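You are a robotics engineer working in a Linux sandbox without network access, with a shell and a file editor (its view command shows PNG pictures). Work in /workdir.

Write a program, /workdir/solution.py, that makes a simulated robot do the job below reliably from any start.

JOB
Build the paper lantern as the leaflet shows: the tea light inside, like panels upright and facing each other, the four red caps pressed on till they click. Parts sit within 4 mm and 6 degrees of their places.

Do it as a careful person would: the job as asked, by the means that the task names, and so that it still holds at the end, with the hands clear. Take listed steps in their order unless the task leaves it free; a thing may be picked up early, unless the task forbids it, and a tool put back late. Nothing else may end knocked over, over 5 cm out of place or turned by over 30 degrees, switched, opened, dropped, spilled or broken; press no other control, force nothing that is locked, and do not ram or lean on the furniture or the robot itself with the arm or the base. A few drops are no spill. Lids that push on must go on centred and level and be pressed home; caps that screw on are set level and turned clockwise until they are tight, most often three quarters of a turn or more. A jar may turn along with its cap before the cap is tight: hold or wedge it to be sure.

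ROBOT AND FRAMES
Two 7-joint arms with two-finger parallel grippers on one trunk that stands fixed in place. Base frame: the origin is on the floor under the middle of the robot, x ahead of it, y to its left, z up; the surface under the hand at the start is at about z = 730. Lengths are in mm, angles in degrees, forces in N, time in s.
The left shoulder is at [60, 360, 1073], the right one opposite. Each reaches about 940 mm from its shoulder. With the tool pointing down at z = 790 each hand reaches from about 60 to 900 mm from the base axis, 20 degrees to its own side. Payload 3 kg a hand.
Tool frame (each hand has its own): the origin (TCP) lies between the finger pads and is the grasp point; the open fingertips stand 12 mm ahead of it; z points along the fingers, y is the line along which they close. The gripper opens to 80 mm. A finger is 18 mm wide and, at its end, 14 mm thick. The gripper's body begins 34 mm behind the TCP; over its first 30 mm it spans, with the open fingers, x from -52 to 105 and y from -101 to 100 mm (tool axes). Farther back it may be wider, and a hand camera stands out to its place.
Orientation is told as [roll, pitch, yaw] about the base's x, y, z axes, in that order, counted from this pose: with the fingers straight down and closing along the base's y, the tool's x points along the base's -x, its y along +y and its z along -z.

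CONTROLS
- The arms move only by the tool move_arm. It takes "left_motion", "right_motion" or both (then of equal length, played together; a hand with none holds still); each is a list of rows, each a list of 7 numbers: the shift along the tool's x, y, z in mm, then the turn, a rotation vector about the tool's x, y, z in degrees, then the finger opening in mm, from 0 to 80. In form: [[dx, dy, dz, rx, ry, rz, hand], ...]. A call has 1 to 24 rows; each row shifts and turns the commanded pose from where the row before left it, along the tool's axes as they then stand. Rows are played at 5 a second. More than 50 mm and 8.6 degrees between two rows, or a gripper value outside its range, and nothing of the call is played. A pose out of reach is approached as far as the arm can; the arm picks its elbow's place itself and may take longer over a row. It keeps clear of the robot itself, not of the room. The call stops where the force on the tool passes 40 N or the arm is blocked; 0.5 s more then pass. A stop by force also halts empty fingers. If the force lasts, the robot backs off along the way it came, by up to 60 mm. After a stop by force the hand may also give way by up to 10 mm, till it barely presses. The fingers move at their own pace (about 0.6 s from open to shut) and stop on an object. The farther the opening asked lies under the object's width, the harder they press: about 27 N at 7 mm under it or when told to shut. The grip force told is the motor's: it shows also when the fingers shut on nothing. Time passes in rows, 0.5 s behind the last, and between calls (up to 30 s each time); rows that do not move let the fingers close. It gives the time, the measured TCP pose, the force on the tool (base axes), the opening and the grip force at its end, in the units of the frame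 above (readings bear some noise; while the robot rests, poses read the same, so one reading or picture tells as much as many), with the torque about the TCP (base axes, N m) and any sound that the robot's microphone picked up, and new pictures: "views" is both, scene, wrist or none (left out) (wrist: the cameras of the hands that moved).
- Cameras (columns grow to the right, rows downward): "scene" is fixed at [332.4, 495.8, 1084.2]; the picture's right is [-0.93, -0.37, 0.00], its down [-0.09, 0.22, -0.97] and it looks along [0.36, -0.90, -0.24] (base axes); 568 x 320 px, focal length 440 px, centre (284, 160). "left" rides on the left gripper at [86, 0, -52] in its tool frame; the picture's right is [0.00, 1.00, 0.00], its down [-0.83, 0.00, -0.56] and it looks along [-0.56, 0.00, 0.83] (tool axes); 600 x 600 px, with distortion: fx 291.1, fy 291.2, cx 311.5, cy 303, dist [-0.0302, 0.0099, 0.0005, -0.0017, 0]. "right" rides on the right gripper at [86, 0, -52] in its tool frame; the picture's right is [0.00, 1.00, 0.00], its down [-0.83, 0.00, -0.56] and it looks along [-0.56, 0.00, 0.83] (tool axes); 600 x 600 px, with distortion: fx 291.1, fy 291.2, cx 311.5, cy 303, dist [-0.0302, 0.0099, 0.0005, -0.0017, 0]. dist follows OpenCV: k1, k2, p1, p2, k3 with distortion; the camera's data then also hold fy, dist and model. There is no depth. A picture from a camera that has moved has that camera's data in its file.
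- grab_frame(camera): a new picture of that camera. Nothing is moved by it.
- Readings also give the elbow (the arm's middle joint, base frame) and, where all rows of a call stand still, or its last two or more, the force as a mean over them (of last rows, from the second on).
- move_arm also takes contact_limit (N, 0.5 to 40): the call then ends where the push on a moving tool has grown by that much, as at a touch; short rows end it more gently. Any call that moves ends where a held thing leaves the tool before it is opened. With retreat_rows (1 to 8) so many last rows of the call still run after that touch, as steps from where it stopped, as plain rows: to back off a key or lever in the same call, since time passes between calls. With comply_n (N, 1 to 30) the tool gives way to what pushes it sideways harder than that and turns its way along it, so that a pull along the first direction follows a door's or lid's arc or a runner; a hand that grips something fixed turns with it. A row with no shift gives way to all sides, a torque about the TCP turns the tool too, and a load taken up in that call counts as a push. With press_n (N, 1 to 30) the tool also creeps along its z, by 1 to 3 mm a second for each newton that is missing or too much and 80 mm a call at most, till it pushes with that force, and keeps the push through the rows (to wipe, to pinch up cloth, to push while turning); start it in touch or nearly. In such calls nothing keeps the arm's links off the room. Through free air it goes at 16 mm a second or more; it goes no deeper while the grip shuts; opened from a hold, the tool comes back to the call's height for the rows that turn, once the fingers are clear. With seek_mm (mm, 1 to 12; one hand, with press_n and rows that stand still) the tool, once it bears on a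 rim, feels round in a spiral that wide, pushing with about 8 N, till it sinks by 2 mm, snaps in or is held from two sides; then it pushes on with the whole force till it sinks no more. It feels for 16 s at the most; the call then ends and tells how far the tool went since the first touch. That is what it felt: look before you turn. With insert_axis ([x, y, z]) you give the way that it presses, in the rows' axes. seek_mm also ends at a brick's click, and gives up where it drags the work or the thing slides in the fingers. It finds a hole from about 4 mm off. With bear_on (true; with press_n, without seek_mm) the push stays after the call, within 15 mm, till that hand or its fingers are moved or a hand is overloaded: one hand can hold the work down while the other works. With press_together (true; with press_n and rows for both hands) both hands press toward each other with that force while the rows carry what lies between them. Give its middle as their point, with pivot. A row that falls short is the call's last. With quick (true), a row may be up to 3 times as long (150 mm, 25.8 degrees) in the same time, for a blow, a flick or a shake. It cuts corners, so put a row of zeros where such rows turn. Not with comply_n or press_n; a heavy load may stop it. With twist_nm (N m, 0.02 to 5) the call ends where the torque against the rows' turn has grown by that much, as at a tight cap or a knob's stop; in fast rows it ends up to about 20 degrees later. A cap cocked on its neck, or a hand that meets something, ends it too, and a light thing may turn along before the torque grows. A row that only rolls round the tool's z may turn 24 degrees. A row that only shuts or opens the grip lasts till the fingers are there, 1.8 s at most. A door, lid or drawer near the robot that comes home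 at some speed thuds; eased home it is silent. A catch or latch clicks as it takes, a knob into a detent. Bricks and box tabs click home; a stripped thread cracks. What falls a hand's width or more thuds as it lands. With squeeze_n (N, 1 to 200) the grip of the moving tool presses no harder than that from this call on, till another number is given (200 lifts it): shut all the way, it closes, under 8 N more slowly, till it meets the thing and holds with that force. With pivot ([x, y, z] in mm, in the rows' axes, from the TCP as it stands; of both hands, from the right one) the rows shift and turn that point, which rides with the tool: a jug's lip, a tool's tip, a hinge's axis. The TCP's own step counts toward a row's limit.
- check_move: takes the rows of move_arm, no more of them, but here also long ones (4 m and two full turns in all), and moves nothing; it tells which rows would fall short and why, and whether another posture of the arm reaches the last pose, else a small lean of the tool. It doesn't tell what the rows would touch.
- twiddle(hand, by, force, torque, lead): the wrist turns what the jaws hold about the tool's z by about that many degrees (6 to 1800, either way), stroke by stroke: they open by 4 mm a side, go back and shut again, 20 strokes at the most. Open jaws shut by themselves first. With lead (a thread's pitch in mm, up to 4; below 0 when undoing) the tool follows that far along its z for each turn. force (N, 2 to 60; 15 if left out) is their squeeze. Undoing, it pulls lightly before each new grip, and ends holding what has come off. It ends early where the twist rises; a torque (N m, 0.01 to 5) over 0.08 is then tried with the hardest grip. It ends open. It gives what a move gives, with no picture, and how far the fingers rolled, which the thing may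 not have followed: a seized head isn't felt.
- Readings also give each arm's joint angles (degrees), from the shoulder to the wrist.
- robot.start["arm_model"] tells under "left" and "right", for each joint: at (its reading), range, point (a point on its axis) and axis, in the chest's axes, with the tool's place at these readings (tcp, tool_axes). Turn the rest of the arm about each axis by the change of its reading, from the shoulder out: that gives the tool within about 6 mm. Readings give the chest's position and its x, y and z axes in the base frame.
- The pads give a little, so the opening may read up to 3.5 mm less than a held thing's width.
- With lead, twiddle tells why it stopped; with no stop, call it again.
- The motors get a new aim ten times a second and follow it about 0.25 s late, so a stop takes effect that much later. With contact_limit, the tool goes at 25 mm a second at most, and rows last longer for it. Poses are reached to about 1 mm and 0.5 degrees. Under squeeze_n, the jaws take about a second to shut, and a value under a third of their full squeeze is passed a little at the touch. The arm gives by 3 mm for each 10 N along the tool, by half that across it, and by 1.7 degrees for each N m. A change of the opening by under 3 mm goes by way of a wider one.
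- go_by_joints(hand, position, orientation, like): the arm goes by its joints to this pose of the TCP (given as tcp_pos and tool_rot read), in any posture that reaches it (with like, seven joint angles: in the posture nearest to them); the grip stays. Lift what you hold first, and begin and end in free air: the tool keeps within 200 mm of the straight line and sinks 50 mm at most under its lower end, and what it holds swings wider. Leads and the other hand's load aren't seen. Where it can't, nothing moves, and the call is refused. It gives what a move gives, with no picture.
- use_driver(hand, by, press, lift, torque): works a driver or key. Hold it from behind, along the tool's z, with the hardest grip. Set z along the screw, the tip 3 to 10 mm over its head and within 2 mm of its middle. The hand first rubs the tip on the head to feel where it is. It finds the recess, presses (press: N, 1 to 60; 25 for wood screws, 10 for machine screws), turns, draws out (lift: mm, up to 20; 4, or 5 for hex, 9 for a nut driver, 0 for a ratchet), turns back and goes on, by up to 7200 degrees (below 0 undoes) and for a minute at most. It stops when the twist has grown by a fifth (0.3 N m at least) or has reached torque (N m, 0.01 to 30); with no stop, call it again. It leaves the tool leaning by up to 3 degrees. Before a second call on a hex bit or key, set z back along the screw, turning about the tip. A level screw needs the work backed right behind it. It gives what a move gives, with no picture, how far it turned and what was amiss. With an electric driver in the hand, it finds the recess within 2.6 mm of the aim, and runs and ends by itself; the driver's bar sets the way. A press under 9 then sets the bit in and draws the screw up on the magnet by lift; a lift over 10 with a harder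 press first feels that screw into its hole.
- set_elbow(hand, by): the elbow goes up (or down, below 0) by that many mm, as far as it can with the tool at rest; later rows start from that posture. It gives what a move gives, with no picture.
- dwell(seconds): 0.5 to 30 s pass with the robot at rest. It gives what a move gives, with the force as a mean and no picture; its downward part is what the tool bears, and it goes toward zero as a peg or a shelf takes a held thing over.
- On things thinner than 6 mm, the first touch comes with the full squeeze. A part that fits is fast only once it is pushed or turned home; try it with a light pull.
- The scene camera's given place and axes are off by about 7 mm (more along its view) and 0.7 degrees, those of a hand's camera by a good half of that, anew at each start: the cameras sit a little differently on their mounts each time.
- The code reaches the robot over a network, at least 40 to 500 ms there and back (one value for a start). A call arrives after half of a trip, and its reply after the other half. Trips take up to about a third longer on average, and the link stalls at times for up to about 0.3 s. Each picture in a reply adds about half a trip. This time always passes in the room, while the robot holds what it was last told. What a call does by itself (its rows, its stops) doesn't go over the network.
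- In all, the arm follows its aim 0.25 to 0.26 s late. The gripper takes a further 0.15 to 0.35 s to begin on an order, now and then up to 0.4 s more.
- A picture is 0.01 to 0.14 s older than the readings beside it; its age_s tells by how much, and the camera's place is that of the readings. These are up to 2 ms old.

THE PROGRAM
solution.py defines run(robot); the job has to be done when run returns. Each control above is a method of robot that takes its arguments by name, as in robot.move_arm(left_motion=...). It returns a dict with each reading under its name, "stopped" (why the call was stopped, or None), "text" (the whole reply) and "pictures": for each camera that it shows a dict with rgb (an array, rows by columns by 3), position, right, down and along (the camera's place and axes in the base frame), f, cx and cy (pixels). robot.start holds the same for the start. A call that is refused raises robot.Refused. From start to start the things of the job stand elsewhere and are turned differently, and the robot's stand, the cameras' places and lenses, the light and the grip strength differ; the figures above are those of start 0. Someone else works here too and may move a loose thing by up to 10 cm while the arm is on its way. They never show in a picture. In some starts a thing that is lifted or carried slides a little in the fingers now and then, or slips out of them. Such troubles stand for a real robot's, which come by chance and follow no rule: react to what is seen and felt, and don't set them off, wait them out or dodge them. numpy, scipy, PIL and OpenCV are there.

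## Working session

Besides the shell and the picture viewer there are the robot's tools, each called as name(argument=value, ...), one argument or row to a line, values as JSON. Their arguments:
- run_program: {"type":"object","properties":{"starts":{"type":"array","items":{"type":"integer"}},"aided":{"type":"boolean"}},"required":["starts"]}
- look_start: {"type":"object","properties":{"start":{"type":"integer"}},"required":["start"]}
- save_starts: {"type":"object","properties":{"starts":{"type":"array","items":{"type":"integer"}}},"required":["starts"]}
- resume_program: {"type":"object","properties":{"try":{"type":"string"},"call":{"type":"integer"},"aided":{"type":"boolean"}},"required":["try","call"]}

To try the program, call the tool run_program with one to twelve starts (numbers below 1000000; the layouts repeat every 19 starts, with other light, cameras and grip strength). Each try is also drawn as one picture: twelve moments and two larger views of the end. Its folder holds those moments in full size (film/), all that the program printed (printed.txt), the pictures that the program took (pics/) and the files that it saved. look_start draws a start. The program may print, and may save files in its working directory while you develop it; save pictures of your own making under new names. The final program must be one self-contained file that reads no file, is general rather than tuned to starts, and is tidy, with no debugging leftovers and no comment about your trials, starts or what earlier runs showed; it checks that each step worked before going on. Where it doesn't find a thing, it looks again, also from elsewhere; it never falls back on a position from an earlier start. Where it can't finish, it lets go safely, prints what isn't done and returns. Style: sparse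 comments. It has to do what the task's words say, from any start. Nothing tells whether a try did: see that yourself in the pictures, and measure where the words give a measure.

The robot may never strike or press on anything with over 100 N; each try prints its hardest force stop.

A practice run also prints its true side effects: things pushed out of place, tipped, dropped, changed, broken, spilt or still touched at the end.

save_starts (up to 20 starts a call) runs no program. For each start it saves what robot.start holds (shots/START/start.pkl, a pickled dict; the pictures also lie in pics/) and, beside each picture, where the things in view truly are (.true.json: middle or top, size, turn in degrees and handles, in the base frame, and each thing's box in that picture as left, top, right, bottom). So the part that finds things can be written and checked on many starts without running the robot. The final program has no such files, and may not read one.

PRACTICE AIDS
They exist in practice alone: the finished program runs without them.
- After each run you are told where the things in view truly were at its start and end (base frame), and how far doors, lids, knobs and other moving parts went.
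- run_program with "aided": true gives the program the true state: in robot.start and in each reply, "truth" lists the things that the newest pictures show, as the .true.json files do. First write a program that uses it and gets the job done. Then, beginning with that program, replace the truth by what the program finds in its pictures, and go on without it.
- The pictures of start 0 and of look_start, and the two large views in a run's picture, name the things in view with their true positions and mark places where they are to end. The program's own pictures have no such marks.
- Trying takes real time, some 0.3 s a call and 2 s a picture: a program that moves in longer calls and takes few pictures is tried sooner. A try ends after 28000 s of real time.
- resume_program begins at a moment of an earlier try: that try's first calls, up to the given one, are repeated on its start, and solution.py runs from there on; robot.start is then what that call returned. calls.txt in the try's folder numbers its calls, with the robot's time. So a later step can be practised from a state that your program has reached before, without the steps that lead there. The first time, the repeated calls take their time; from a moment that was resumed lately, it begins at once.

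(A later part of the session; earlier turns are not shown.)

```bash
cd /workdir && cat src/d_arm.py src/e_plan.py
```

```text
# ---------------------------------------------------------------- the arms

WRIST, WRIST_OFFSET, ARM_REACH, ROLL_RANGE = 207.0, 88.0, 700.0, 148.0


def raised(T, height):
    return at(0, 0, height) @ T


def tool_lean(T):
    return 180 - lean(T)


def room(T, solids, opening, load=(), enough=30.0):
    """The least gap that the hand, its fingers and its load leave at pose T."""
    return clearance(moved(T, [*PADDED_HAND, *finger_boxes(opening), *load]), solids, enough)


class Arm:
    def __init__(self, robot, state, side):
        self.robot, self.state, self.side = robot, state, side
        self.sign = 1 if side == "left" else -1
        self.shoulder = np.add(state["arm_model"][side]["point"][0], state["chest position"])
        self.read_pose()
        self.mount = inv(self.pose) @ camera_pose(state["pictures"][side])
        self.offset, self.tint = np.eye(4), np.zeros(2)
        self.midway = 0.0  # the tool's y at which the camera sees the jaws meet
        self.opening = 80.0
        self.load = self.hold = None

    def read(self, name):
        return self.state[f"{self.side}_{name}"]

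    def read_pose(self):
        self.pose = at(*self.read("tcp_pos"))
        self.pose[:3, :3] = Rotation.from_euler("xyz", self.read("tool_rot"), degrees=True).as_matrix() * (-1, 1, -1)

    @property
    def gap(self):
        return float(np.clip(self.read("finger_gap"), 0, 80))

    def solids(self):
        return moved(self.pose, HAND + finger_boxes(self.gap))

    def look(self):
        picture = self.robot.grab_frame(camera=self.side)["pictures"][self.side]
        self.pose = camera_pose(picture) @ inv(self.mount)
        return View(picture, self.offset, self.tint, moved(self.pose, PALM + finger_boxes(self.gap)))

    def correct(self, view):
        view.eye, view.tint = view.told @ self.offset, self.tint
        return view

    def facing(self, point, yaw, tilt, distance, aside=0.0, below=0.0):
        """The tool pose from which the camera has the point at that place before it."""
        T = down(yaw, tilt)
        return at(*(point - carry(T @ self.mount, (aside, -below, distance)))) @ T

    def split(self, T):
        """A tool pose as position, swing off the vertical, and yaw counted within the wrist's range."""
        axis = np.cross(-UP, T[:3, 2])
        swing = unit(axis) * tool_lean(T)
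        middle = self.middle_yaw(T)
        return np.r_[T[:3, 3], swing[:2], middle + wrap(heading(-(spin(-swing) @ T)[:3, 0]) - middle)]

    def middle_yaw(self, T):
        return heading(T[:3, 3] - self.shoulder) - 45 * self.sign

    def spare_reach(self, T):
        d = T[:3, 3] - WRIST * T[:3, 2] - self.shoulder
        along = d @ T[:3, 2]
        return ARM_REACH - math.hypot(along, math.sqrt(max(d @ d - along ** 2, 0)) - WRIST_OFFSET)

    def reaches(self, T):
        return self.spare_reach(T) >= 0 and abs(self.split(T)[5] - self.middle_yaw(T)) <= ROLL_RANGE

    def track(self, T):
        """Points under the arm, seen from above, with the tool at T."""
        return np.linspace(self.shoulder, T[:3, 3] - WRIST * T[:3, 2], 25)[:, :2]

    def drawn_in(self, T):
        inward = unit((self.shoulder - T[:3, 3]) * (1, 1, 0))
        return at(*inward * min(self.spare_reach(T), 0) * -1.15) @ T

    def between(self, a, b, pace, turn=8.0):
        a, b = self.split(a), self.split(b)
        d = b - a
        count = max(1, math.ceil(max(norm(d[:3]) / pace, (norm(d[3:5]) + abs(d[5])) / turn)))
        return [at(*v[:3]) @ spin((v[3], v[4], 0)) @ down(v[5]) for v in np.linspace(a, b, count + 1)[1:]]

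    def rows(self, path, pace, turn=8.0, pause=1):
        out, last = [], self.pose
        for goal in path:
            for T in self.between(last, goal, pace, turn):
                change = inv(last) @ T
                out.append([*map(float, change[:3, 3]), *map(float, turn_of(change)), self.opening])
                last = T
            out += self.still(pause)
        return out

    def still(self, count):
        return [[0.0] * 6 + [self.opening]] * count

    def can(self, path):
        rows = self.rows(path, 1000, 70, 0)[:24]
        try:
            return "fall short:" not in self.robot.check_move(**{self.side + "_motion": rows})["text"]
        except self.robot.Refused:
            return False

    def play(self, rows, **options):
        """Plays the rows and tells why they were stopped, if they were."""
        for i in range(0, len(rows), 24):
            self.send(rows[i:i + 24], **options)
            stopped = self.state["stopped"]
            if self.load:
                self.feel_load(stopped)
            if stopped:
                return stopped
        return None

    def send(self, rows, **options):
        try:
            reply = self.robot.move_arm(**{self.side + "_motion": rows}, **options)
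        except self.robot.Refused as refusal:
            raise Trouble(f"a move was refused: {refusal}")
        self.state.update(reply)
        self.state["sounds"] += (reply.get("heard") or "").replace(",", " ").split()
        self.read_pose()

    def feel_load(self, stopped):
        part = self.load
        part.pose = self.pose @ self.hold
        if stopped:
            self.send(self.still(3))
        if self.gap < 1.5:
            self.load, part.lost = None, True
            raise Trouble(f"the {part.name} slipped out of the fingers")

    def go(self, *path, pace=40.0, **options):
        for way in (path, path[-1:]):
            stopped = self.play(self.rows(way, pace), **options)
            miss = inv(self.pose) @ path[-1]
            if stopped or norm(miss[:3, 3]) < 8 and norm(turn_of(miss)) < 4:
                return stopped
        return "it fell short"

    def rise(self, height, pace=10.0):
        return self.go(self.drawn_in(raised(self.pose, height)), pace=pace)

    def set_fingers(self, opening):
        self.opening = float(np.clip(opening, 0, 80))
        self.play(self.still(3))

    def align(self, goal, tip=(0, 0, 0), within=0.3):
        """Small yielding moves till the point `tip` of the tool is where the goal has it."""
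        for attempt in range(8):
            error = carry(goal, tip) - carry(self.pose, tip)
            askew = norm(turn_of(inv(self.pose) @ goal)) > 0.6 + 0.15 * attempt
            if not askew and norm(error * (1, 1, 0.4)) < within + 0.03 * attempt:
                return True
            if askew or norm(error) > 8:
                self.go(goal, pace=8.0, contact_limit=8)
            else:
                self.play(self.rows([at(*error) @ self.pose], 4.0, pause=0), comply_n=5)
        return False

    def press(self, force, rows, **options):
        """Creeps straight down till it bears with that force."""
        axis = [float(v) for v in -self.pose[2, :3]]
        return self.play(self.still(rows), press_n=force, insert_axis=axis, **options)

    def route(self, goal, solids, opening):
        """Up, across and down again, no higher than needed. None if there is no such way."""
        load = moved(self.hold, self.load.shape.solids) if self.load else ()
        opening = self.gap if self.load else max(self.gap, opening)
        start, tight, wanted = self.pose, [], 24 if self.load else 16
        at_start, at_goal = (room(T, solids, opening, load) for T in (start, goal))

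        def least(a, b, needed):
            gap = 30.0
            for T in self.between(a, b, 15, 8):
                gap = min(gap, room(T, solids, opening, load))
                if gap < needed:
                    break
            return gap

        def ways():
            for lift in (0, 20, 45, 70, 100, 130, 165, 200, 240):
                level = max(start[2, 3], goal[2, 3]) + lift
                a, b = (self.drawn_in(raised(T, level - T[2, 3])) for T in (start, goal))
                if least(start, a, -50) < min(at_start - 1.5, 3) or least(goal, b, -50) < min(at_goal - 1.5, 3):
                    continue
                gap = min(least(a, b, 5), room(a, solids, opening, load))
                path = [T for T, end in ((a, start), (b, goal)) if norm(T[:3, 3] - end[:3, 3]) > 3] + [goal]
                if gap >= wanted:
                    yield path
                elif gap >= 5:
                    tight.append((gap, path))
            yield from (path for _, path in sorted(tight, key=lambda way: -way[0]))

        return next((path for path in itertools.islice(ways(), 4) if self.can(path)), None)


# ---------------------------------------------------------------- where to grip

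ROUND = tuple(range(0, 360, 15))
TILTS = sorted(range(-55, 56, 5), key=abs)


def grips_of(kind):
    """Tool poses in the part's frame that hold it, each with a cost."""
    if kind == "frame":
        options = [(abs(tilt) + extra, at(-PITCH - 1, 0, z) @ down(yaw, tilt)) for yaw in (90, -90)
                   for tilt in TILTS[:7] for z, extra in ((4, 0), (7, 2), (10, 4), (13.5, 8), (15, 12))]
    elif kind == "panel":
        options = [(abs(tilt) + 0.6 * abs(x), at(x, 0, PANEL_HEIGHT - 8) @ down(0, tilt))
                   for tilt in TILTS for x in (0, -14, 14, -28, 28)]
    else:
        heights = dict(light=(21, 23, 24.5), post=(96, 99, 102), cap=(13.8, 15, 16.5, 18.5))[kind]
        options = [(0.5 * abs(tilt) + 2 * i, at(0, 0, z) @ down(0, tilt)) for tilt in TILTS for i, z in enumerate(heights)]
    return sorted((o for o in options if clearance(moved(o[1], HAND), SHAPES[kind].solids) > 0.9), key=lambda o: o[0])


# Per kind: its width between the pads, and the turns that leave it unchanged.
KINDS = dict(base=(0, (0,)), light=(38, ROUND), post=(20, (0, 90, 180, 270)), panel=(4, (0, 180)),
             frame=(26, (0, 90, 180, 270)), cap=(17.4, ROUND))
GRIPS = {kind: grips_of(kind) for kind in KINDS if kind != "base"}


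class Part:
    def __init__(self, kind, name, pose=None):
        self.kind, self.name, self.pose, self.shape = kind, name, pose, SHAPES[kind]
        self.width, self.turns = KINDS[kind]
        self.lost = pose is None
        self.seat, self.clicked = None, False

    def solids(self):
        return moved(self.pose, self.shape.solids)

    @property
    def middle(self):
        return carry(self.pose, self.shape.middle)

    @property
    def top(self):
        return carry(self.pose, self.shape.corners)[:, 2].max()

    def posed(self, pose):
        return Part(self.kind, self.name, pose)

    def miss(self, pose):
        """How far the part is from that pose, in mm and degrees."""
        turns = [lean(inv(pose) @ self.pose)]
        if self.turns != ROUND:
            turns.append(abs(wrap(heading((inv(pose) @ self.pose)[:3, 0]), 360 / len(self.turns))))
        return norm(self.middle - carry(pose, self.shape.middle)), max(turns)


class Seat:
    """A place for a part, how far the part goes into or over it, and whether it is in the lantern."""

    def __init__(self, pose, entry, final=True):
        self.pose, self.entry, self.final = pose, entry, final


Stance = collections.namedtuple("Stance", "cost part tool opening")
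Plan = collections.namedtuple("Plan", "cost arm part seat take leave grip")


def stances(arm, part, pose, grip, rise, cants=(0,)):
    """The tool poses within reach for a grip on the part at `pose`, cheapest first."""
    found = []
    for turn, cant in itertools.product(part.turns, cants):
        T = pose @ rz(turn) @ grip @ rx(cant)
        spare = min(arm.spare_reach(T), arm.spare_reach(raised(T, rise)))
        if spare >= 0 and tool_lean(T) < 62 and arm.reaches(T):
            roll = abs(arm.split(T)[5] - heading(T[:3, 3] - arm.shoulder))
            cost = 0.25 * tool_lean(T) + 0.03 * roll + 0.5 * max(0, 10 - spare) + 1.5 * abs(cant)
            found.append(Stance(cost, pose @ rz(turn), T, 0))
    return sorted(found, key=lambda s: s.cost)


def roomiest(options, width, solids, limit):
    """The cheapest stance once tight room is counted in, if any stays under the limit."""
    best = None
    for option, (extra, dear) in itertools.product(options, ((13, 0), (6, 6))):
        cost = option.cost + dear
        if cost >= limit or room(option.tool, solids, width + extra, enough=1) < 1:
            continue
        gap = 7.0
        for height in (7, 20, 40, 65, 95, 130):
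            gap = min(gap, room(raised(option.tool, height), solids, width + extra, enough=7))
            if gap < 2:
                break
        cost += 4 * (7 - gap)
        if gap >= 2 and cost < limit:
            best, limit = option._replace(cost=cost, opening=width + extra), cost
    return best


def plan_move(arm, part, seat, solids, limit=120.0, barred=()):
    """The best way for the arm to take the part to the seat, or None."""
    best = None
    cants = (0, -5, 5, -10, 10) if part.kind == "cap" and limit > 50 else (0,)
    for index, (cost, grip) in enumerate(GRIPS[part.kind]):
        if cost >= limit:
            break
        if index in barred:
            continue
        takes = stances(arm, part, part.pose, grip, 25, cants)
        leaves = stances(arm, part, seat.pose, grip, seat.entry + 14)
        if not takes or not leaves:
            continue
        take = roomiest(takes, part.width, solids, limit - cost - leaves[0].cost)
        leave = take and roomiest(leaves, part.width, solids, limit - cost - take.cost)
        if leave:
            limit = cost + take.cost + leave.cost
            best = Plan(limit, arm, part, seat, take, leave, index)
    return best
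```

```bash
cd /workdir && cat src/f_job.py
```

```text
# ---------------------------------------------------------------- looking round

TABLE_LEVEL = 730.0
SURE = 0.55
# Views of the base: yaw, tilt, distance, and how far aside and below it lies in the picture.
RIGHT_LOOKS = ((0, -28, 240, 0, 40), (0, 8, 240, 60, 0), (-70, 25, 200, 0, 0), (-75, 0, 240, -60, 10),
               (20, -10, 165, 0, 10), (90, 0, 220, 50, 20))
LEFT_LOOKS = ((-10, -30, 270, 30, 30), (-25, -15, 330, -40, 0), (-20, -38, 230, 0, 30), (-50, -20, 340, 0, 0))
# Views of the table: the point looked at, in the base's frame, then yaw and tilt.
LOOKOUTS = ((0, -250, 0, 10), (-20, 210, 90, 15), (-40, 200, 10, 0), (-220, -20, 0, 25), (40, 0, -60, 20),
            (-200, -280, -30, 20), (40, 90, 100, 25), (-220, 240, 45, 20), (60, -160, 60, 20), (60, 240, 50, -10))


class Workshop:
    """Knows where the parts are, and finds them again."""

    def __init__(self, robot):
        self.state = dict(robot.start, sounds=[])
        self.right, self.left = (Arm(robot, self.state, side) for side in ("right", "left"))
        self.base = Part("base", "base")
        self.parts = [self.base]
        self.board = None
        self.prints = collections.defaultdict(list)

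    def other(self, arm):
        return self.left if arm is self.right else self.right

    def solids(self, *without):
        if self.board is None:
            return []
        known = [part for part in self.parts if part.pose is not None and part not in without]
        return moved(self.board, FIXTURES) + [solid for part in known for solid in part.solids()]

    def obstacles(self, arm, *without):
        other = [(B, half + 12) for B, half in self.other(arm).solids()]
        return self.solids(arm.load, *without) + other

    def floor(self, points):
        """The height of the board or the table under each point."""
        below = np.c_[points[:, :2], np.full(len(points), self.board[2, 3] - BASE_HEIGHT - 4)]
        off_board = distances(below, moved(self.board, [BOARD])) > 0
        return self.board[2, 3] - BASE_HEIGHT - BOARD_THICK * off_board

    def look(self, arm):
        view = arm.look()
        view.blocks += self.other(arm).solids()
        return view

    def among(self, views, part):
        solids = self.solids(part)
        return [view.within(np.eye(4), solids) for view in views]

    def travel(self, arm, goal, opening=None):
        """Moves the hand clear of all known things, and tells whether it got there."""
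        opening = arm.opening if opening is None or arm.load else opening
        path = arm.route(goal, self.obstacles(arm), opening)
        if path is None:
            return False
        arm.opening = float(opening)
        stopped = arm.go(*path)
        note("travel stopped", arm.side, stopped) if stopped else 0  #D
        return not stopped

    def park(self, arm):
        goal = at(*arm.shoulder + (350, 70 * arm.sign, 0)) @ down()
        if norm(arm.pose[:3, 3] - goal[:3, 3]) > 30 and not self.travel(arm, goal):
            arm.go(raised(arm.pose, max(0, goal[2, 3] - 40 - arm.pose[2, 3])), goal, contact_limit=10)

    def face(self, arm, part, unlike=(), ranges=(190, 240, 300)):
        """Brings the arm's camera to a clear view of the part, from a side other than the `unlike` views."""
        points = carry(part.pose, part.shape.skin[::1 + len(part.shape.skin) // 40])
        sight = self.solids(part) + self.other(arm).solids()
        solids = self.obstacles(arm)
        yaw_now = arm.split(arm.pose)[5]
        other = self.other(arm).track(self.other(arm).pose)
        options = []
        for yaw, tilt, distance in itertools.product(range(-180, 180, 15), (-45, -30, -15, 0, 15, 30), ranges):
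            T = arm.facing(part.middle, yaw, tilt, distance)
            if not arm.reaches(T) or arm.spare_reach(T) < 10 or cdist(arm.track(T), other).min() < 200:
                continue
            eye = (T @ arm.mount)[:3, 3]
            line = unit(eye - part.middle)
            cost = 60 * hidden(eye, points, sight, 0, 3).mean() + 0.06 * distance + 0.1 * abs(tilt)
            cost += 0.03 * abs(arm.split(T)[5] - yaw_now)
            cost += sum(120 * max(0, line @ unit(view.eye[:3, 3] - part.middle) - 0.75) for view in unlike)
            if part.kind == "panel":
                cost += 70 * max(0, 0.65 - abs(line @ part.pose[:3, 1]))
            options.append((cost, T))
        roomy = (T for _, T in sorted(options, key=lambda o: o[0]) if room(T, solids, 80) >= 22)
        return any(self.travel(arm, T, 80) for T in itertools.islice(roomy, 6))

    def find_base(self):
        arm, shape = self.right, self.base.shape
        points = np.mgrid[350:1050:8, -750:450:8, TABLE_LEVEL + 32:TABLE_LEVEL + 33].reshape(3, -1).T
        grid = {0: span(9, 1.5), 1: span(9, 1.5), 5: span(7, 1.75)}
        for ahead, aside in ((500, 130), (480, -80), (430, 330), (380, 130)):
            if not self.travel(arm, at(*arm.shoulder + (ahead, aside, 10)) @ down(0, 12), 80):
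                continue
            view = self.look(arm)
            silhouette = Silhouette(shape, [view], [])
            for peak in silhouette.peaks(points, 8):
                poses = np.array([at(*peak - shape.middle) @ rz(yaw) for yaw in span(40, 2)])
                T = silhouette.climb(poses, (1, 1, 0, 0, 0, 1))[0][0]
                T = T @ rz(wrap(heading(T[:3, 0]), 90) - heading(T[:3, 0]))
                pose, quality = locate(shape, T, [view], T, grid, (5, 5, 8, 0, 0, 3), 3)
                note("base", quality)  #D
                if quality > 0.75:
                    self.board = self.base.pose = pose
                    self.base.lost = False
                    return view
        raise Trouble("the base was not found")

    def calibrate(self, arm, looks):
        """Measures how the arm's camera sits and what its tint is. The first arm also fixes the base's pose."""
        views, before = [], self.base.pose
        for yaw, tilt, *place in looks:
            T = arm.facing(before[:3, 3], yaw + heading(before[:3, 0]), tilt, *place)
            if arm.reaches(T) and room(T, self.obstacles(arm), 80) >= 20 and self.travel(arm, T, 80):
                views.append(self.look(arm))
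        if len(views) < 2:
            raise Trouble(f"the {arm.side} camera could not get a look at the base")
        clear = self.among(views, self.base)
        arm.offset, pose, qualities = calibrate(clear, before, arm is self.left)
        note("calibrated", arm.side, six(arm.offset), six(pose), qualities)  #D
        if np.median(qualities) < 0.75:
            raise Trouble(f"the {arm.side} camera's pictures do not agree on the base")
        if arm is self.right:
            self.board = pose
            for part in self.parts:
                if part.pose is not None:
                    part.pose = pose @ inv(before) @ part.pose
        board = carry(pose, [(x, y, -BASE_HEIGHT) for x in range(-190, 120, 12) for y in range(-170, 120, 12)])
        shades = [sample(v.chroma(), v.project(board))[v.sees(board)] for v in self.among(views, None)]
        arm.tint = np.median(np.vstack(shades), 0) - BOARD_CHROMA
        return [arm.correct(view) for view in views]

    def refit(self, part, views, search=6.0, spread=(3, 3, 0.5, 0.7, 0.7, 2)):
        """Fits the part near where it is thought to be, and tells whether it is there."""
        views = self.among(views, part)
        pivot, grid = at(*part.middle), {0: span(search, 1), 1: span(search, 1)}
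        racked = part.kind == "panel" and any(norm((self.board @ slot - part.pose)[:3, 3]) < 12 for slot in PANEL_SLOTS)
        if racked:
            pivot, grid, spread = part.pose, {0: span(8, 1), 3: span(5, 0.5)}, (3, 0.7, 0.4, 2, 0.3, 0.7)
        pose = refine(part.shape, part.pose, views, pivot, spread)
        quality = agreement(part.shape, pose, views)[0]
        if quality < 0.72 or racked:
            pose, quality = max((pose, quality), locate(part.shape, part.pose, views, pivot, grid, spread, 3),
                                key=lambda f: f[1])
        note("refit", part.name, six(inv(pivot) @ pose @ inv(part.pose) @ pivot), quality)  #D
        show(part, pose, views)  #D
        if quality >= SURE:
            part.pose, part.lost = pose, False
        return quality >= SURE

    def search(self, part, views, near=None, standing=False):
        """The part's likely poses with their agreement, all over the table or near a point."""
        shape, views = part.shape, self.among(views, part)
        wooden = shape.colour == "brown"
        unlike = [other for other in self.parts if other is part or (other.shape.colour == "brown") != wooden]
        alike = moved(self.board, [LEAFLET, BACKDROP]) + self.solids(*unlike)[len(FIXTURES):]
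        silhouette = Silhouette(shape, views, alike)
        points = carry(self.board, np.mgrid[-400:200:7, -520:520:7, -30:130:9].reshape(3, -1).T)
        for peak in silhouette.peaks(points, 5) if near is None else [near]:
            if standing:
                poses = np.array([at(*peak) @ rz(yaw) for yaw in range(0, 90, 2)])
            else:
                poses = at(*peak) @ steps_of(np.c_[np.zeros((500, 3)), Rotation.random(500, 0).as_rotvec(degrees=True)])
            poses, fills = silhouette.climb(poses @ at(*-shape.middle), (1, 1, 1, not standing, not standing, 1))
            poses = list(poses[fills > max(0.03, 0.6 * fills[0])])
            if poses or near is not None:
                pose, quality = self.best_fit(part, [part.pose] * (near is not None) + poses, views, standing)
                cover = silhouette.score(pose[None], of_shown=True)[0]
                note("cover", cover)  #D
                if cover > -0.05:
                    yield pose, quality

    def best_fit(self, part, poses, views, standing):
        """Fits the edges from each distinct pose, and the opposite one, and keeps the best."""
        shape, fits, tried = part.shape, [], []
        middle = at(*shape.middle)
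        if not standing:
            poses = [T @ middle @ rx(turn) @ inv(middle) for T in poses for turn in (0, 180)]
        for T in poses:
            if len(tried) < (3 if standing else 24) and all(
                    np.greater(part.posed(T).miss(other), (3, 400 / (shape.size + 8))).any() for other in tried):
                tried.append(T)
                pivot = at(*carry(T, shape.middle))
                spread = (4, 4, 4, 1, 1, 4) if standing else (4, 4, 4, 8, 8, 8)
                T = locate(shape, T, views, pivot, {axis: span(4, 2) for axis in range(3)}, spread, 1)[0]
                T = refine(shape, T, views, pivot, spread)
                fits.append((T, agreement(shape, T, views)[0]))
        pose, quality = max(fits, key=lambda fit: fit[1] + 0.03 * (lean(fit[0]) < 10))
        note("search", part.name, carry(pose, shape.middle), pose[:3, 2], quality, sorted((round(f[1], 2), round(lean(f[0]))) for f in fits)[::-1][:5])  #D
        show(part, pose, views)  #D
        return pose, quality

    def examine(self, part):
        """Measures the part's pose closely from several sides, and tells whether it is there."""
        views = []
        for _ in range(3):
            if self.face(self.right, part, views, (part.shape.size + 130, 240, 300)):
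                views.append(self.look(self.right))
        for pose, quality in self.search(part, views, part.middle) if views else ():
            if quality >= SURE:
                part.pose, part.lost = pose, False
                if part.kind == "panel":
                    self.tell_top(part, views)
                return True
        return False

    def tell_top(self, panel, views):
        """Turns the panel's pose over if its print shows that it is the other way up."""
        papers = [paper_in(view, panel.pose) for view in self.among(views, panel)]
        same, flipped = (np.sum(np.sort([likeness(paper[::way], known) for paper in papers
                                         for known in self.prints[panel.name]])[-3:]) for way in (1, -1))
        note("top", same / 3, flipped / 3)  #D
        if flipped > same:
            panel.pose = panel.pose @ at(0, 0, PANEL_HEIGHT) @ rx(180)

    def look_out(self, x, y, yaw, tilt):
        T = self.right.facing(carry(self.board, (x, y, -BASE_HEIGHT)), yaw, tilt, 380)
        return [self.look(self.right)] if self.right.reaches(T) and self.travel(self.right, T, 80) else []

    def find(self, part):
        """Looks where the part was, then from more and more places, till it is found."""
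        self.park(self.left)
        if part.pose is not None and self.examine(part):
            return
        part.pose, part.lost, views = None, True, []
        for count, lookout in enumerate(LOOKOUTS, 1):
            views += self.look_out(*lookout)
            if views and count in (5, len(LOOKOUTS)):
                for part.pose, _ in sorted(self.search(part, views), key=lambda fit: -fit[1])[:3]:
                    if self.examine(part):
                        return
                part.pose = None
        raise Trouble(f"the {part.name} was not found")

    def survey(self):
        self.park(self.left)
        overview = self.find_base()
        B = self.base.pose
        self.posts = [Part("post", "post", B @ slot) for slot in POST_SLOTS]
        self.panels = [Part("panel", "panel", B @ slot) for slot in PANEL_SLOTS]
        self.frame = Part("frame", "top frame", B @ FRAME_SLOT)
        self.light = Part("light", "tea light")
        self.caps = [Part("cap", "cap") for _ in range(4)]
        self.parts += [*self.posts, *self.panels, self.frame, self.light, *self.caps]

        views = self.calibrate(self.right, RIGHT_LOOKS) + [self.right.correct(overview)]
        for lookout in LOOKOUTS[:3]:
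            views += self.look_out(*lookout)
        self.park(self.right)
        views += self.calibrate(self.left, LEFT_LOOKS)
        self.park(self.left)

        for part in self.parts[1:]:
            if part.pose is None or not self.refit(part, views, 4, (2, 2, 0.3, 2, 2, 2)):
                fits = self.search(part, views, standing=True)
                part.pose = next((pose for pose, quality in fits if quality >= SURE), None)
                part.lost = part.pose is None
        for panel in self.panels:
            self.read_print(panel, views)
        note([(p.name, six(inv(self.base.pose) @ p.pose)) for p in self.parts if not p.lost])  #D

    def read_print(self, panel, views):
        """Names an upright panel by its colour, and remembers how its print looks."""
        if panel.lost:
            raise Trouble("a panel is missing from its rack")
        points, views = carry(panel.pose, PAPER[::4, ::4].reshape(-1, 3)), self.among(views, panel)
        shares = {"red": 0.0, "blue": 0.0}
        for view, colour in itertools.product(views, shares):
            squareness = (unit(view.eye[:3, 3] - panel.middle) @ panel.pose[:3, 1]) ** 2
            shares[colour] += squareness * sample(view.mask(colour), view.project(points))[view.sees(points)].sum()
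        panel.name = "blossom panel" if shares["red"] > shares["blue"] else "wave panel"
        self.prints[panel.name] += sorted((paper_in(view, panel.pose) for view in views), key=norm)[-3:]
```

```bash
cd /workdir && cat src/g_hand.py src/h_build.py
```

```text
# ---------------------------------------------------------------- handling

class Handler(Workshop):
    """Takes one part from where it is to a seat."""

    def plan(self, part, seats, limit=120.0):
        """The cheapest way to move the part to one of the seats that the arm also confirms."""
        solids = self.solids(part)
        barred = collections.defaultdict(list)
        for _ in range(5):
            best = None
            for bound in sorted({min(limit, 30), limit}):
                for (arm, extra), seat in itertools.product(((self.right, 0), (self.left, 10)), seats):
                    plan = plan_move(arm, part, seat, solids, (best.cost if best else bound) - extra, barred[arm, seat])
                    best = plan._replace(cost=plan.cost + extra) if plan else best
                if best:
                    break
            if best is None:
                return None
            take, leave = best.take.tool, best.leave.tool
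            self.park(self.other(best.arm))
            if best.arm.can([raised(take, 25), take, raised(leave, best.seat.entry + 14), leave]):
                return best
            note("cannot", best.arm.side, best.arm.split(take), best.arm.split(leave))  #D
            barred[best.arm, best.seat].append(best.grip)
        return None

    def confirm(self, arm, part, search):
        if not self.refit(part, [self.look(arm)], search):
            part.lost = True
            raise Trouble(f"the {part.name} is not where it was")

    def confirm_base(self, views):
        quality, shown = agreement(self.base.shape, self.base.pose, self.among(views, self.base))
        note("base seen", quality, shown)  #D
        if shown >= 25 and quality < 0.4:
            self.base.lost = True
            raise Trouble("the base is not where it was")

    def pick(self, plan):
        """Takes the part, looking twice on the way in."""
        arm, part, take = plan.arm, plan.part, plan.take
        note("PICK", part.name, arm.side, plan.cost, arm.split(take.tool), take.opening, arm.split(plan.leave.tool))  #D
        planned, edge_on = part.middle, part.kind == "panel"
        grip = inv(part.pose) @ take.tool @ at(0, -arm.midway, 0)
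        clear = part.top - take.tool[2, 3] + 18
        if edge_on and self.face(arm, part):
            self.confirm(arm, part, 12)
        if not self.travel(arm, arm.drawn_in(raised(part.pose @ grip, clear + 35)), max(take.opening, 44)):
            raise Trouble(f"no way leads to the {part.name}")
        if not edge_on:
            self.confirm(arm, part, 12)
        if norm(part.middle - planned) > (8 if edge_on else 4):
            raise Trouble(f"the {part.name} has shifted")
        arm.opening = float(take.opening)
        arm.go(arm.drawn_in(raised(part.pose @ grip, clear + 3)), pace=20.0)
        if not edge_on:
            self.confirm(arm, part, 4)
        goal = part.pose @ grip
        arm.align(arm.drawn_in(raised(goal, clear)), within=0.9)
        if arm.go(raised(goal, 2.5), pace=5.0, contact_limit=5):
            arm.rise(clear + 10)
            part.lost = True
            raise Trouble(f"the fingers met something beside the {part.name}")
        arm.align(goal, within=0.4)
        arm.set_fingers(0)
        note("gripped", arm.gap, arm.read("wrist_force"), six(inv(goal) @ arm.pose))  #D
        if not max(part.width - 4.5, 1.5) < arm.gap < part.width + 1.5:
            arm.set_fingers(take.opening)
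            arm.rise(clear + 10)
            part.lost = True
            raise Trouble(f"the fingers missed the {part.name}")
        arm.load, arm.hold = part, at(0, arm.midway, 0) @ inv(GRIPS[part.kind][plan.grip][1])
        part.seat, part.clicked = None, False
        self.listen()
        if arm.rise(25, 8.0):
            raise Trouble(f"the {part.name} did not come free")

    def measure_hold(self, arm, watched):
        """Fits the held part to fresh pictures, as it may have slid in the fingers. The other hand may watch too."""
        part, helper, views = arm.load, self.other(arm), []
        if watched and self.face(helper, part, ranges=(240, 300, 360)):
            views.append(self.look(helper))
        views.append(self.look(arm))
        self.park(helper)
        self.confirm_base(views)
        views = [view.within(arm.pose) for view in self.among(views, part)]
        sag = ry(math.degrees(math.atan2(-arm.pose[2, 0], -arm.pose[2, 2])))
        spread, good = (4, 1, 4, 0.7, 4, 0.7), 0.8
        if part.kind == "cap":
            # One camera can hardly tell how far off a cap is, and things slide downward.
            spread, good = (2 if watched else 0.25, 1, 3, 0, 2, 0), 0.62
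        hold, quality = locate(part.shape, arm.hold, views, sag, {1: span(2.5, 0.25), 2: np.arange(5.0)}, spread, 4)
        first = quality  #D
        for turn in (0, 16):
            if quality < good:
                grid = {0: span(10, 1), 2: np.arange(-8.0, 25), 4: span(turn, 1)}
                other, better = locate(part.shape, arm.hold, views, sag, grid, spread, 8)
                if better > quality + 0.06:
                    hold, quality = other, better
        note("hold", part.name, six(hold @ inv(arm.hold)), first, quality, arm.gap)  #D
        show(part, hold, views)  #D
        if quality >= SURE:
            arm.hold, part.pose = hold, arm.pose @ hold
        if quality >= 0.7 and part.kind != "frame":
            arm.midway = -inv(hold)[1, 3]

    def sink(self, arm, seat, entry, seek):
        """Lets the held part down with a light push, and tells whether it got to the bottom."""
        def height():
            return arm.load.pose[2, 3] - seat[2, 3]

        for _ in range(8):
            before = height()
            if 20 < before < entry - 5:
                arm.go(raised(arm.pose, 5 - before), pace=5.0, contact_limit=8, comply_n=3)
            arm.press(5, 10)
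            note("sunk", six(inv(seat) @ arm.load.pose), arm.read("wrist_force"))  #D
            if arm.read("wrist_force")[2] < 2.5 and before - height() > 1.5 and height() > -3:
                continue
            if height() < 3:
                return True
            if before - height() > 1.5:
                continue
            if not seek or height() < entry - 6:
                return False
            seek = False
            arm.press(8, 10, seek_mm=4)
            note("sought", six(inv(seat) @ arm.load.pose), arm.read("wrist_force"))  #D
        return False

    def put(self, arm, seat, pose, opening):
        """Carries the held part over the seat, lines it up, lets it in and lets go. `pose` is the seat's, turned to suit."""
        part = arm.load
        between_pins = part.kind == "panel" and seat.final
        over = seat.entry + (PIN + 8 if between_pins else 14)
        if not self.travel(arm, arm.drawn_in(raised(pose, over) @ inv(arm.hold))):
            raise Trouble(f"no way leads to the place for the {part.name}")
        foot = (0, 0, -TENON if part.kind == "post" else 0)
        for attempt in range(6):
            self.measure_hold(arm, part.kind == "panel" or attempt > 0)
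            goal, tip = pose @ inv(arm.hold), carry(arm.hold, foot)
            if between_pins:
                arm.align(arm.drawn_in(raised(goal, over - 3)), tip, 0.8)
                arm.go(raised(goal, seat.entry + 3), pace=5.0, contact_limit=3)
            arm.align(raised(goal, seat.entry + 3), tip, 0.3 if seat.entry else 1.0)
            note("aligned", six(inv(pose) @ part.pose), arm.read("wrist_force"))  #D
            if self.sink(arm, pose, seat.entry, attempt in (2, 4)):
                break
            arm.rise(over - (part.pose[2, 3] - pose[2, 3]), 8.0)
        else:
            raise Trouble(f"the {part.name} did not go in")
        if part.kind == "cap" and seat.final:
            self.click(arm, part, (8, 11, 14))
        self.let_go(arm, opening)
        self.check(arm, part, seat, pose)

    def click(self, arm, cap, forces):
        """Presses harder and harder till the cap is heard to snap, then eases off."""
        for force in forces:
            self.listen(cap)
            if not cap.clicked:
                arm.press(force, 6)
                note("cap", force, arm.pose[2, 3] - self.base.pose[2, 3], arm.read("wrist_force"))  #D
        arm.press(2, 5)
        self.listen(cap)

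    def listen(self, cap=None):
        """A snap is the cap at hand going home. A pop may be any cap coming loose."""
        for sound in self.state["sounds"]:
            if sound == "snap" and cap:
                cap.clicked = True
            elif sound == "pop":
                for other in self.caps:
                    other.clicked = False
        self.state["sounds"] = []

    def let_go(self, arm, opening):
        part, arm.load = arm.load, None
        arm.set_fingers(opening)
        arm.rise(max(part.top - arm.pose[2, 3], 0) + 40, 12.0)

    def check(self, arm, part, seat, pose):
        """Looks whether the part sits on its seat, from a second place if the first look doesn't show it."""
        part.pose = pose
        if part.kind == "panel":
            self.face(arm, part)
        views = [self.look(arm)]
        seen = self.refit(part, views, 4, (2, 2, 2, 2, 2, 2))
        if not seen or any(np.greater(part.miss(seat.pose), (2.5, 3.5))):
            part.pose = pose
            if self.face(arm, part, unlike=views):
                views.append(self.look(arm))
            seen = self.refit(part, views, 6, (3, 3, 3, 3, 3, 3))
        note("LEFT", part.name, six(inv(pose) @ part.pose), seen)  #D
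        if not seen:
            part.lost = True
            raise Trouble(f"the {part.name} is not where it was put")
        if seat.final and any(np.greater(part.miss(seat.pose), (3.5, 5))):
            raise Trouble(f"the {part.name} does not sit right")
        part.seat = seat if seat.final else None

    def carry_out(self, plan):
        self.pick(plan)
        self.put(plan.arm, plan.seat, plan.leave.part, plan.leave.opening)

    def rests(self, part):
        """Free places outside the lantern where the part stands safely, best first."""
        B = self.board
        if part.kind in ("light", "cap"):
            others = self.solids(part)[2:]
            places = [B @ at(x, y, -BASE_HEIGHT) for x in (-170, -145) for y in range(-200, 101, 20)]
            places.sort(key=lambda T: 0.02 * norm(T[:3, 3] - part.middle) - clearance(part.posed(T).solids(), others, 60))
            return [Seat(T, 0, False) for T in places[:2]]
        slots, entry = dict(post=(POST_SLOTS, TENON), panel=(PANEL_SLOTS, 12), frame=([FRAME_SLOT], 0))[part.kind]
        others = [solid for other in self.parts[1:] if other is not part and other.pose is not None for solid in other.solids()]
        return [Seat(B @ slot, entry, False) for slot in slots if clearance(part.posed(B @ slot).solids(), others) > 3]

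    def set_aside(self, arm):
        """Puts the held part down in a safe place."""
        part = arm.load
        self.park(self.other(arm))
        solids, grip = self.solids(part), inv(arm.hold)
        for seat in self.rests(part):
            leave = roomiest(stances(arm, part, seat.pose, grip, seat.entry + 14), part.width, solids, 200)
            if leave and arm.load:
                try:
                    return self.put(arm, seat, leave.part, leave.opening)
                except Trouble as trouble:
                    print(trouble)
        if arm.load:
            depth = carry(part.pose, part.shape.corners)[:, 2].min() - self.floor(part.middle[None])[0]
            arm.go(raised(arm.pose, -depth), pace=5.0, contact_limit=4)
            self.let_go(arm, part.width + 13)
            part.lost = True


# ---------------------------------------------------------------- the leaflet's steps

class Builder(Handler):
    def steps(self):
        return {"the tea light": [self.light], "the posts": self.posts,
                "the blossom panels": [p for p in self.panels if "blossom" in p.name],
                "the wave panels": [p for p in self.panels if "wave" in p.name],
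                "the top frame": [self.frame], "the caps": self.caps}

    def pins(self):
        """Where the four pins leave the posts: as seen once a post stands, else as drawn."""
        B, out = self.base.pose, []
        for sx, sy in CORNERS:
            drawn = carry(B, (sx * PITCH, sy * PITCH, POST_BODY))
            seen = [carry(post.pose, (0, 0, POST_BODY)) for post in self.posts if post.seat]
            out.append(np.r_[next((p for p in seen if norm(p - drawn) < 8), drawn)[:2], drawn[2]])
        return np.array(out)

    def seats_for(self, part):
        B, pins = self.base.pose, self.pins()
        if part.kind == "light":
            return [Seat(B, 7)]
        if part.kind == "post":
            return [Seat(B @ at(sx * PITCH, sy * PITCH), TENON) for sx, sy in CORNERS]
        if part.kind == "panel":
            pairs = ((0, 1), (2, 3)) if "blossom" in part.name else ((0, 2), (1, 3))
            return [Seat(at(*(pins[i] + pins[j]) / 2 - POST_BODY * UP) @ rz(heading(pins[j] - pins[i])), POST_BODY)
                    for i, j in pairs]
        if part.kind == "frame":
            return [Seat(at(*pins.mean(0)) @ rz(heading(B[:3, 0])), PIN)]
        return [Seat(at(*pin + FRAME_THICK * UP), PIN - FRAME_THICK) for pin in pins]

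    def free_seats(self, part):
        taken = [other.seat.pose[:3, 3] for other in self.parts if other.seat and other.kind == part.kind]
        return [seat for seat in self.seats_for(part) if all(norm(seat.pose[:3, 3] - t) > 20 for t in taken)]

    def hemmed_in(self):
        """The loose caps that the hand could hardly get at once the lantern stands."""
        lantern = [box((-62, 62), (-62, 62), (0, POST_BODY)),
                   box((-FRAME_HALF, FRAME_HALF), (-FRAME_HALF, FRAME_HALF), (POST_BODY, POST_BODY + FRAME_THICK))]
        later = [*self.posts, *self.panels, self.frame, self.light]
        out = []
        for cap in self.caps:
            if cap.seat is None and not cap.lost:
                solids = self.solids(cap, *later) + moved(self.base.pose, lantern)
                if not any(plan_move(self.right, cap, seat, solids, 45) for seat in self.seats_for(cap)[::3]):
                    out.append(cap)
        return out

    def next_plan(self, loose):
        """The next move for a step with these parts still loose."""
        seats = self.free_seats(loose[0])
        loose = sorted(loose, key=lambda part: -norm(part.middle - self.right.shoulder))
        if loose[0].kind in ("light", "post"):
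            for cap in self.hemmed_in():
                plan = self.plan(cap, self.rests(cap), 90)
                if plan:
                    return plan
                loose.sort(key=lambda part: norm(part.middle - cap.middle))
                seats = [max(seats, key=lambda seat: norm(seat.pose[:3, 3] - cap.middle))]
        for limit, part in itertools.product((45, 120), loose):
            plan = self.plan(part, seats, limit)
            if plan:
                return plan
            if limit == 45 and part is loose[-1]:
                plan = self.relay(loose, seats)
                if plan:
                    return plan
        raise Trouble(f"the {loose[0].name} cannot be gripped where it is")

    def relay(self, loose, seats):
        """A move to a resting place from which the lantern is in easy reach."""
        for part in loose:
            solids = self.solids(part)
            rests = [rest for rest in self.rests(part) if norm(rest.pose[:3, 3] - part.pose[:3, 3]) > 20
                     and any(plan_move(self.right, part.posed(rest.pose), seat, solids, 30) for seat in seats)]
            plan = self.plan(part, rests)
            if plan:
                return plan
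        return None

    def do_step(self, parts):
        troubles = 0
        for _ in range(6 * len(parts) + 12):
            loose = [part for part in parts if part.seat is None]
            if not loose:
                return
            try:
                for part in self.parts:
                    if part.lost:
                        self.find(part)
                self.carry_out(self.next_plan(loose))
            except Trouble as trouble:
                print(trouble)
                note("TROUBLE", trouble)  #D
                troubles += 1
                self.free_hands()
                if troubles > 4 + len(parts):
                    raise
            checkpoint(self, "")  #D
        raise Trouble("the step took too many moves")

    def free_hands(self):
        for arm in (self.right, self.left):
            if arm.load:
                self.set_aside(arm)

    def press_home(self, cap):
        """Presses a cap that sits on its pin from above, with shut fingers."""
        arm, solids = self.right, self.solids(cap)
        options = [s for tilt in TILTS[:9] for s in stances(arm, cap, cap.pose, at(0, 0, 34) @ down(0, tilt), 30)]
        stance = roomiest(sorted(options, key=lambda s: s.cost), 0, solids, 200)
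        if stance and self.travel(arm, raised(stance.tool, 25), 0):
            arm.go(stance.tool, pace=5.0, contact_limit=3)
            self.click(arm, cap, (5, 9, 13))
            arm.rise(30)

    def build(self):
        for parts in self.steps().values():
            self.do_step(parts)
        for cap in 2 * self.caps:
            if not cap.clicked:
                self.press_home(cap)

    def undone(self):
        if not hasattr(self, "caps"):
            return ["everything"]
        left = [name for name, parts in self.steps().items() if not parts or any(p.seat is None for p in parts)]
        return left or ["the click of a cap"] * any(not cap.clicked for cap in self.caps)

    def stand_down(self):
        for action in (self.free_hands, lambda: self.park(self.left), lambda: self.park(self.right)):
            try:
                action()
            except Trouble as trouble:
                print(trouble)


def run(robot):
    job = Builder(robot)
    try:
        job.survey()
        checkpoint(job, "surveyed")  #D
        job.build()
    except Trouble as trouble:
        print("Giving up:", trouble)
    finally:
        job.stand_down()
        undone = job.undone()
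        print("Not done: " + ", ".join(undone) if undone else "The lantern is built.")
```

```bash
cd /workdir && cat src/z_dev.py build.py exp/e3.py tmp/ed.py tmp/sum.py tmp/rep.py tmp/patch.py
```

```text
# ---- practice hooks
import pickle as _pickle, traceback as _tb, time as _time, base64 as _b64, zlib as _zlib
np.set_printoptions(precision=2, suppress=True, linewidth=220)
_D = dict(n=0, t=0, shows=[], log=None, replies=[], resume=None)


def six(T):
    return np.r_[T[:3, 3], turn_of(T)]


def _fmt(a):
    if isinstance(a, (float, np.floating)):
        return f"{a:.2f}"
    if isinstance(a, (list, tuple)):
        return "[" + " ".join(map(_fmt, a)) + "]"
    if isinstance(a, dict):
        return "{" + " ".join(f"{k}:{_fmt(v)}" for k, v in a.items()) + "}"
    if isinstance(a, np.ndarray) and a.ndim == 1:
        return "(" + " ".join(f"{v:.1f}" for v in a) + ")"
    return str(a)


def note(*a):
    if _D["log"] is None:
        _D["log"] = open("log.txt", "w")
    print(_D["n"], f"{_D['t']:.0f}s", *map(_fmt, a), file=_D["log"], flush=True)


def show(part, T, views):
    for view in views[-2:]:
        sh = part.shape
        uv = view.project(carry(T, sh.points[outline(sh, T, view)]))
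        A = uv if len(uv) else np.array([[0, 0], [599, 599]])
        c, half, n = (A.min(0) + A.max(0)) / 2, (A.max(0) - A.min(0)).max() / 2 + 25, 400
        sc = n / (2 * half)
        M = np.array([[-sc, 0, n / 2 + sc * c[0]], [0, -sc, n / 2 + sc * c[1]]])
        im = cv2.warpAffine(view.rgb[:, :, ::-1].astype(np.uint8), M, (n, n), flags=cv2.INTER_CUBIC)
        im = (255 * (im / 255.) ** .8).astype(np.uint8)
        for q in uv @ M[:, :2].T + M[:, 2]:
            cv2.circle(im, (int(q[0] * 16), int(q[1] * 16)), 12, (0, 255, 0), -1, cv2.LINE_AA, 4)
        _D["shows"].append(1)
        cv2.imwrite(f"fit_{_D['n']:04d}_{len(_D['shows']):03d}.jpg", im)


def checkpoint(job, name):
    def plain(o):
        d = {k: v for k, v in vars(o).items() if k not in ("robot", "state", "shape", "load")}
        if d.get("seat"):
            d["seat"] = vars(d["seat"])
        return d
    index = {id(p): i for i, p in enumerate(job.parts)}
    def ref(v):
        if isinstance(v, Part):
            return ("part", index[id(v)])
        if isinstance(v, list):
            return [ref(x) for x in v]
        return v
    data = dict(parts=[plain(p) for p in job.parts], right=plain(job.right), left=plain(job.left), n=_D["n"],
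                state={k: v for k, v in job.state.items() if k != "pictures"},
                job={k: ref(v) for k, v in vars(job).items() if k not in ("state", "right", "left", "parts")})
    _pickle.dump(data, open(f"check_{_D['n']:04d}.pkl", "wb"))


def restore(data, robot):
    job = Builder.__new__(Builder)
    job.state = dict(data["state"])
    job.parts = []
    for d in data["parts"]:
        p = Part(d["kind"], d["name"])
        vars(p).update(d)
        if d.get("seat"):
            p.seat = Seat.__new__(Seat)
            vars(p.seat).update(d["seat"])
        job.parts.append(p)
    def deref(v):
        if isinstance(v, tuple) and v and isinstance(v[0], str) and v[0] == "part":
            return job.parts[v[1]]
        return [deref(x) for x in v] if isinstance(v, list) else v
    vars(job).update({k: deref(v) for k, v in data["job"].items()})
    for side in ("right", "left"):
        arm = Arm.__new__(Arm)
        vars(arm).update(data[side], robot=robot, state=job.state, load=None)
        setattr(job, side, arm)
    return job


class _Tap:
    def __init__(self, robot):
        self.r, self.start, self.Refused = robot, robot.start, robot.Refused
        self.f = open("replies.pkl", "wb")
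        self.save("start", {}, robot.start)

    def save(self, name, kw, reply):
        slim = {k: v for k, v in reply.items() if k != "pictures"}
        slim["pictures"] = {c: {k: v for k, v in p.items() if k != "rgb"} for c, p in (reply.get("pictures") or {}).items()}
        _pickle.dump((name, kw, slim), self.f)
        self.f.flush()

    def __getattr__(self, name):
        def call(**kw):
            _D["n"] += 1
            try:
                reply = getattr(self.r, name)(**kw)
            except self.Refused as e:
                note("  refused", name, e)
                self.save(name, kw, dict(refused=str(e)))
                raise
            self.save(name, kw, reply)
            _D["t"] = reply.get("t", _D["t"])
            text = reply.get("text", "")
            if name == "check_move":
                if "fall short:" in text:
                    note("  check:", text[:200])
            elif name != "grab_frame":
                extra = [l for l in text.split("\n") if not l.startswith(("t:", "left_", "right_", "chest", "stops so far", "left joints allow", "right joints allow"))]
                if extra:
                    note("  reply:", " | ".join(extra)[:260])
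            return reply
        return call


_run = run


def run(robot):
    t0 = _time.process_time()
    try:
        if _D["resume"]:
            data = _pickle.loads(_zlib.decompress(_b64.b64decode(_D["resume"])))
            _D["n"] = data["n"]
            job = restore(data, _Tap(robot))
            try:
                globals().get("experiment", Builder.build)(job)
            except Trouble as trouble:
                print("Not finished:", trouble)
            job.stand_down()
            print("undone", job.undone())
        else:
            _run(_Tap(robot))
    except Exception:
        note(_tb.format_exc())
        print(_tb.format_exc()[-600:])
    note("end; cpu", _time.process_time() - t0)
import glob,sys,zlib,base64
mode=sys.argv[1] if len(sys.argv)>1 else 'dev'
dev=mode!='final'
s=''.join(open(f).read() for f in sorted(glob.glob('/workdir/src/[a-%s]_*.py'%('z' if dev else 'y'))))
if not dev: s=''.join(l for l in s.splitlines(True) if not l.rstrip().endswith('#D'))
if mode=='resume': s+='\n_D["resume"]=%r\n'%base64.b64encode(zlib.compress(open(sys.argv[2],'rb').read()))
for f in sys.argv[3:] if mode=='resume' else sys.argv[2:]: s+=open(f).read()
compile(s,'s','exec'); open('/workdir/solution.py','w').write(s); print(s.count('\n'),'lines')

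def experiment(job):
    arm = job.right; B = job.board
    part = job.panels[0]
    def where(tag):
        job.face(arm, part, ranges=(200,)); v = [job.look(arm)]
        part.pose, q = locate(part.shape, part.pose, job.among(v, part), at(*part.middle), {0: span(30, 2), 1: span(30, 2), 5: span(12, 2)}, (5, 5, 0.3, 0.3, 0.3, 6))
        print(tag, round(q, 2), carry(inv(B), part.middle), round(heading(part.pose[:3, 2]), 1))
    job.examine(part); where("start")
    def drag(force, d, pace, opening=72):
        T = at(*part.middle) @ at(0, 0, 14) @ down()
        job.travel(arm, raised(T, 15), opening); arm.go(raised(T, 2), pace=5.0, contact_limit=3)
        arm.press(2, 8); arm.press(force, 4); p = arm.pose[:3, 3]
        arm.play(arm.rows([at(*d) @ arm.pose], pace, pause=1), press_n=force)
        print("  F", force, pace, arm.read("wrist_force"), arm.pose[:3, 3] - p)
        arm.rise(40); where("dragged")
    drag(4, (0, -30, 0), 2.0)
    drag(10, (0, 30, 0), 2.0)
    drag(6, (0, -30, 0), 8.0)
    drag(6, (0, 20, 0), 4.0, 0)
    drag(8, (-30, 0, 0), 4.0)
    checkpoint(job, ""); print(_D["n"])
def sub(f,a,b):
    s=open('/workdir/src/'+f).read(); assert s.count(a)==1,(f,a[:60],s.count(a)); open('/workdir/src/'+f,'w').write(s.replace(a,b))
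def between(f,a,b,new):
    s=open('/workdir/src/'+f).read(); assert s.count(a)==1,(f,a,s.count(a)); i=s.index(a); j=s.index(b,i+len(a)) if b else len(s)
    open('/workdir/src/'+f,'w').write(s[:i]+new+s[j:])
import sys,glob,re,numpy as np
for d in sorted(glob.glob('/workdir/runs/%s_*'%sys.argv[1]),key=lambda d:int(d.split('start')[1])):
    L=open(d+'/log.txt').read().splitlines(); out=[]; sounds=[]
    for l in L:
        w=l.split()
        if 'heard:' in l: sounds+=re.search(r'heard: ([a-z, ]*)',l).group(1).replace(',',' ').split()
        v=re.search(r'\(([-0-9. ]*)\)',l); v=np.array(v.group(1).split(),float) if v else None
        if 'TROUBLE' in l or 'sought' in l or 'Traceback' in l or 'Error' in l or 'stopped in' in l or 'out of reach' in l: out.append(l[:150])
        elif ' hold ' in l and (np.abs(v[[0,2]]).max()>2.5 or np.abs(v[3:]).max()>2.5 or float(w[-2])<.68): out.append(l)
        elif ' LEFT ' in l and (np.abs(v).max()>2.2): out.append(l)
    print('==',d.split('/')[-1],'picks',sum('gripped' in l for l in L),'aligns',sum('aligned' in l for l in L),' '.join(sounds),L[-1])
    for l in out[:int(sys.argv[2]) if len(sys.argv)>2 else 12]: print('    ',l)
import pickle,sys,numpy as np
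def load(d):
    f=open(d+'/replies.pkl','rb'); R=[]
    while True:
        try: R.append(pickle.load(f))
        except EOFError: return R
if __name__=='__main__':
    R=load(sys.argv[1]); off=int(sys.argv[4]) if len(sys.argv)>4 else 0
    for i in range(int(sys.argv[2]),int(sys.argv[3])+1):
        n,kw,r=R[i-off]
        if n!='move_arm': print(i,n); continue
        s='left' if 'left_motion' in kw else 'right'
        rows=np.array(kw[s+'_motion'])
        print(i,s,len(rows),rows[:,:3].sum(0).round(1),rows[-1,6],{k:v for k,v in kw.items() if 'motion' not in k and 'axis' not in k},r.get('t'),r.get(s+'_tcp_pos'),r.get(s+'_tool_rot'),'F',r.get(s+'_wrist_force'),'gap',r.get(s+'_finger_gap'),r.get(s+'_gripper_force'),(r.get('stopped') or '')[:60], 'CLICK' if 'click' in r['text'] else '')
# patch.py ORIG_RUN CKPT OUT: adds prints to an old checkpoint
exec(open('/workdir/tmp/t15.py').read().split("if __name__")[0])
class J: pass
j=J(); learn(sys.argv[1],j); D=pickle.load(open(sys.argv[2],'rb')); D['job']['prints']=dict(j.prints); D['job'].pop('robot_dwell',0); pickle.dump(D,open(sys.argv[3],'wb'))
```

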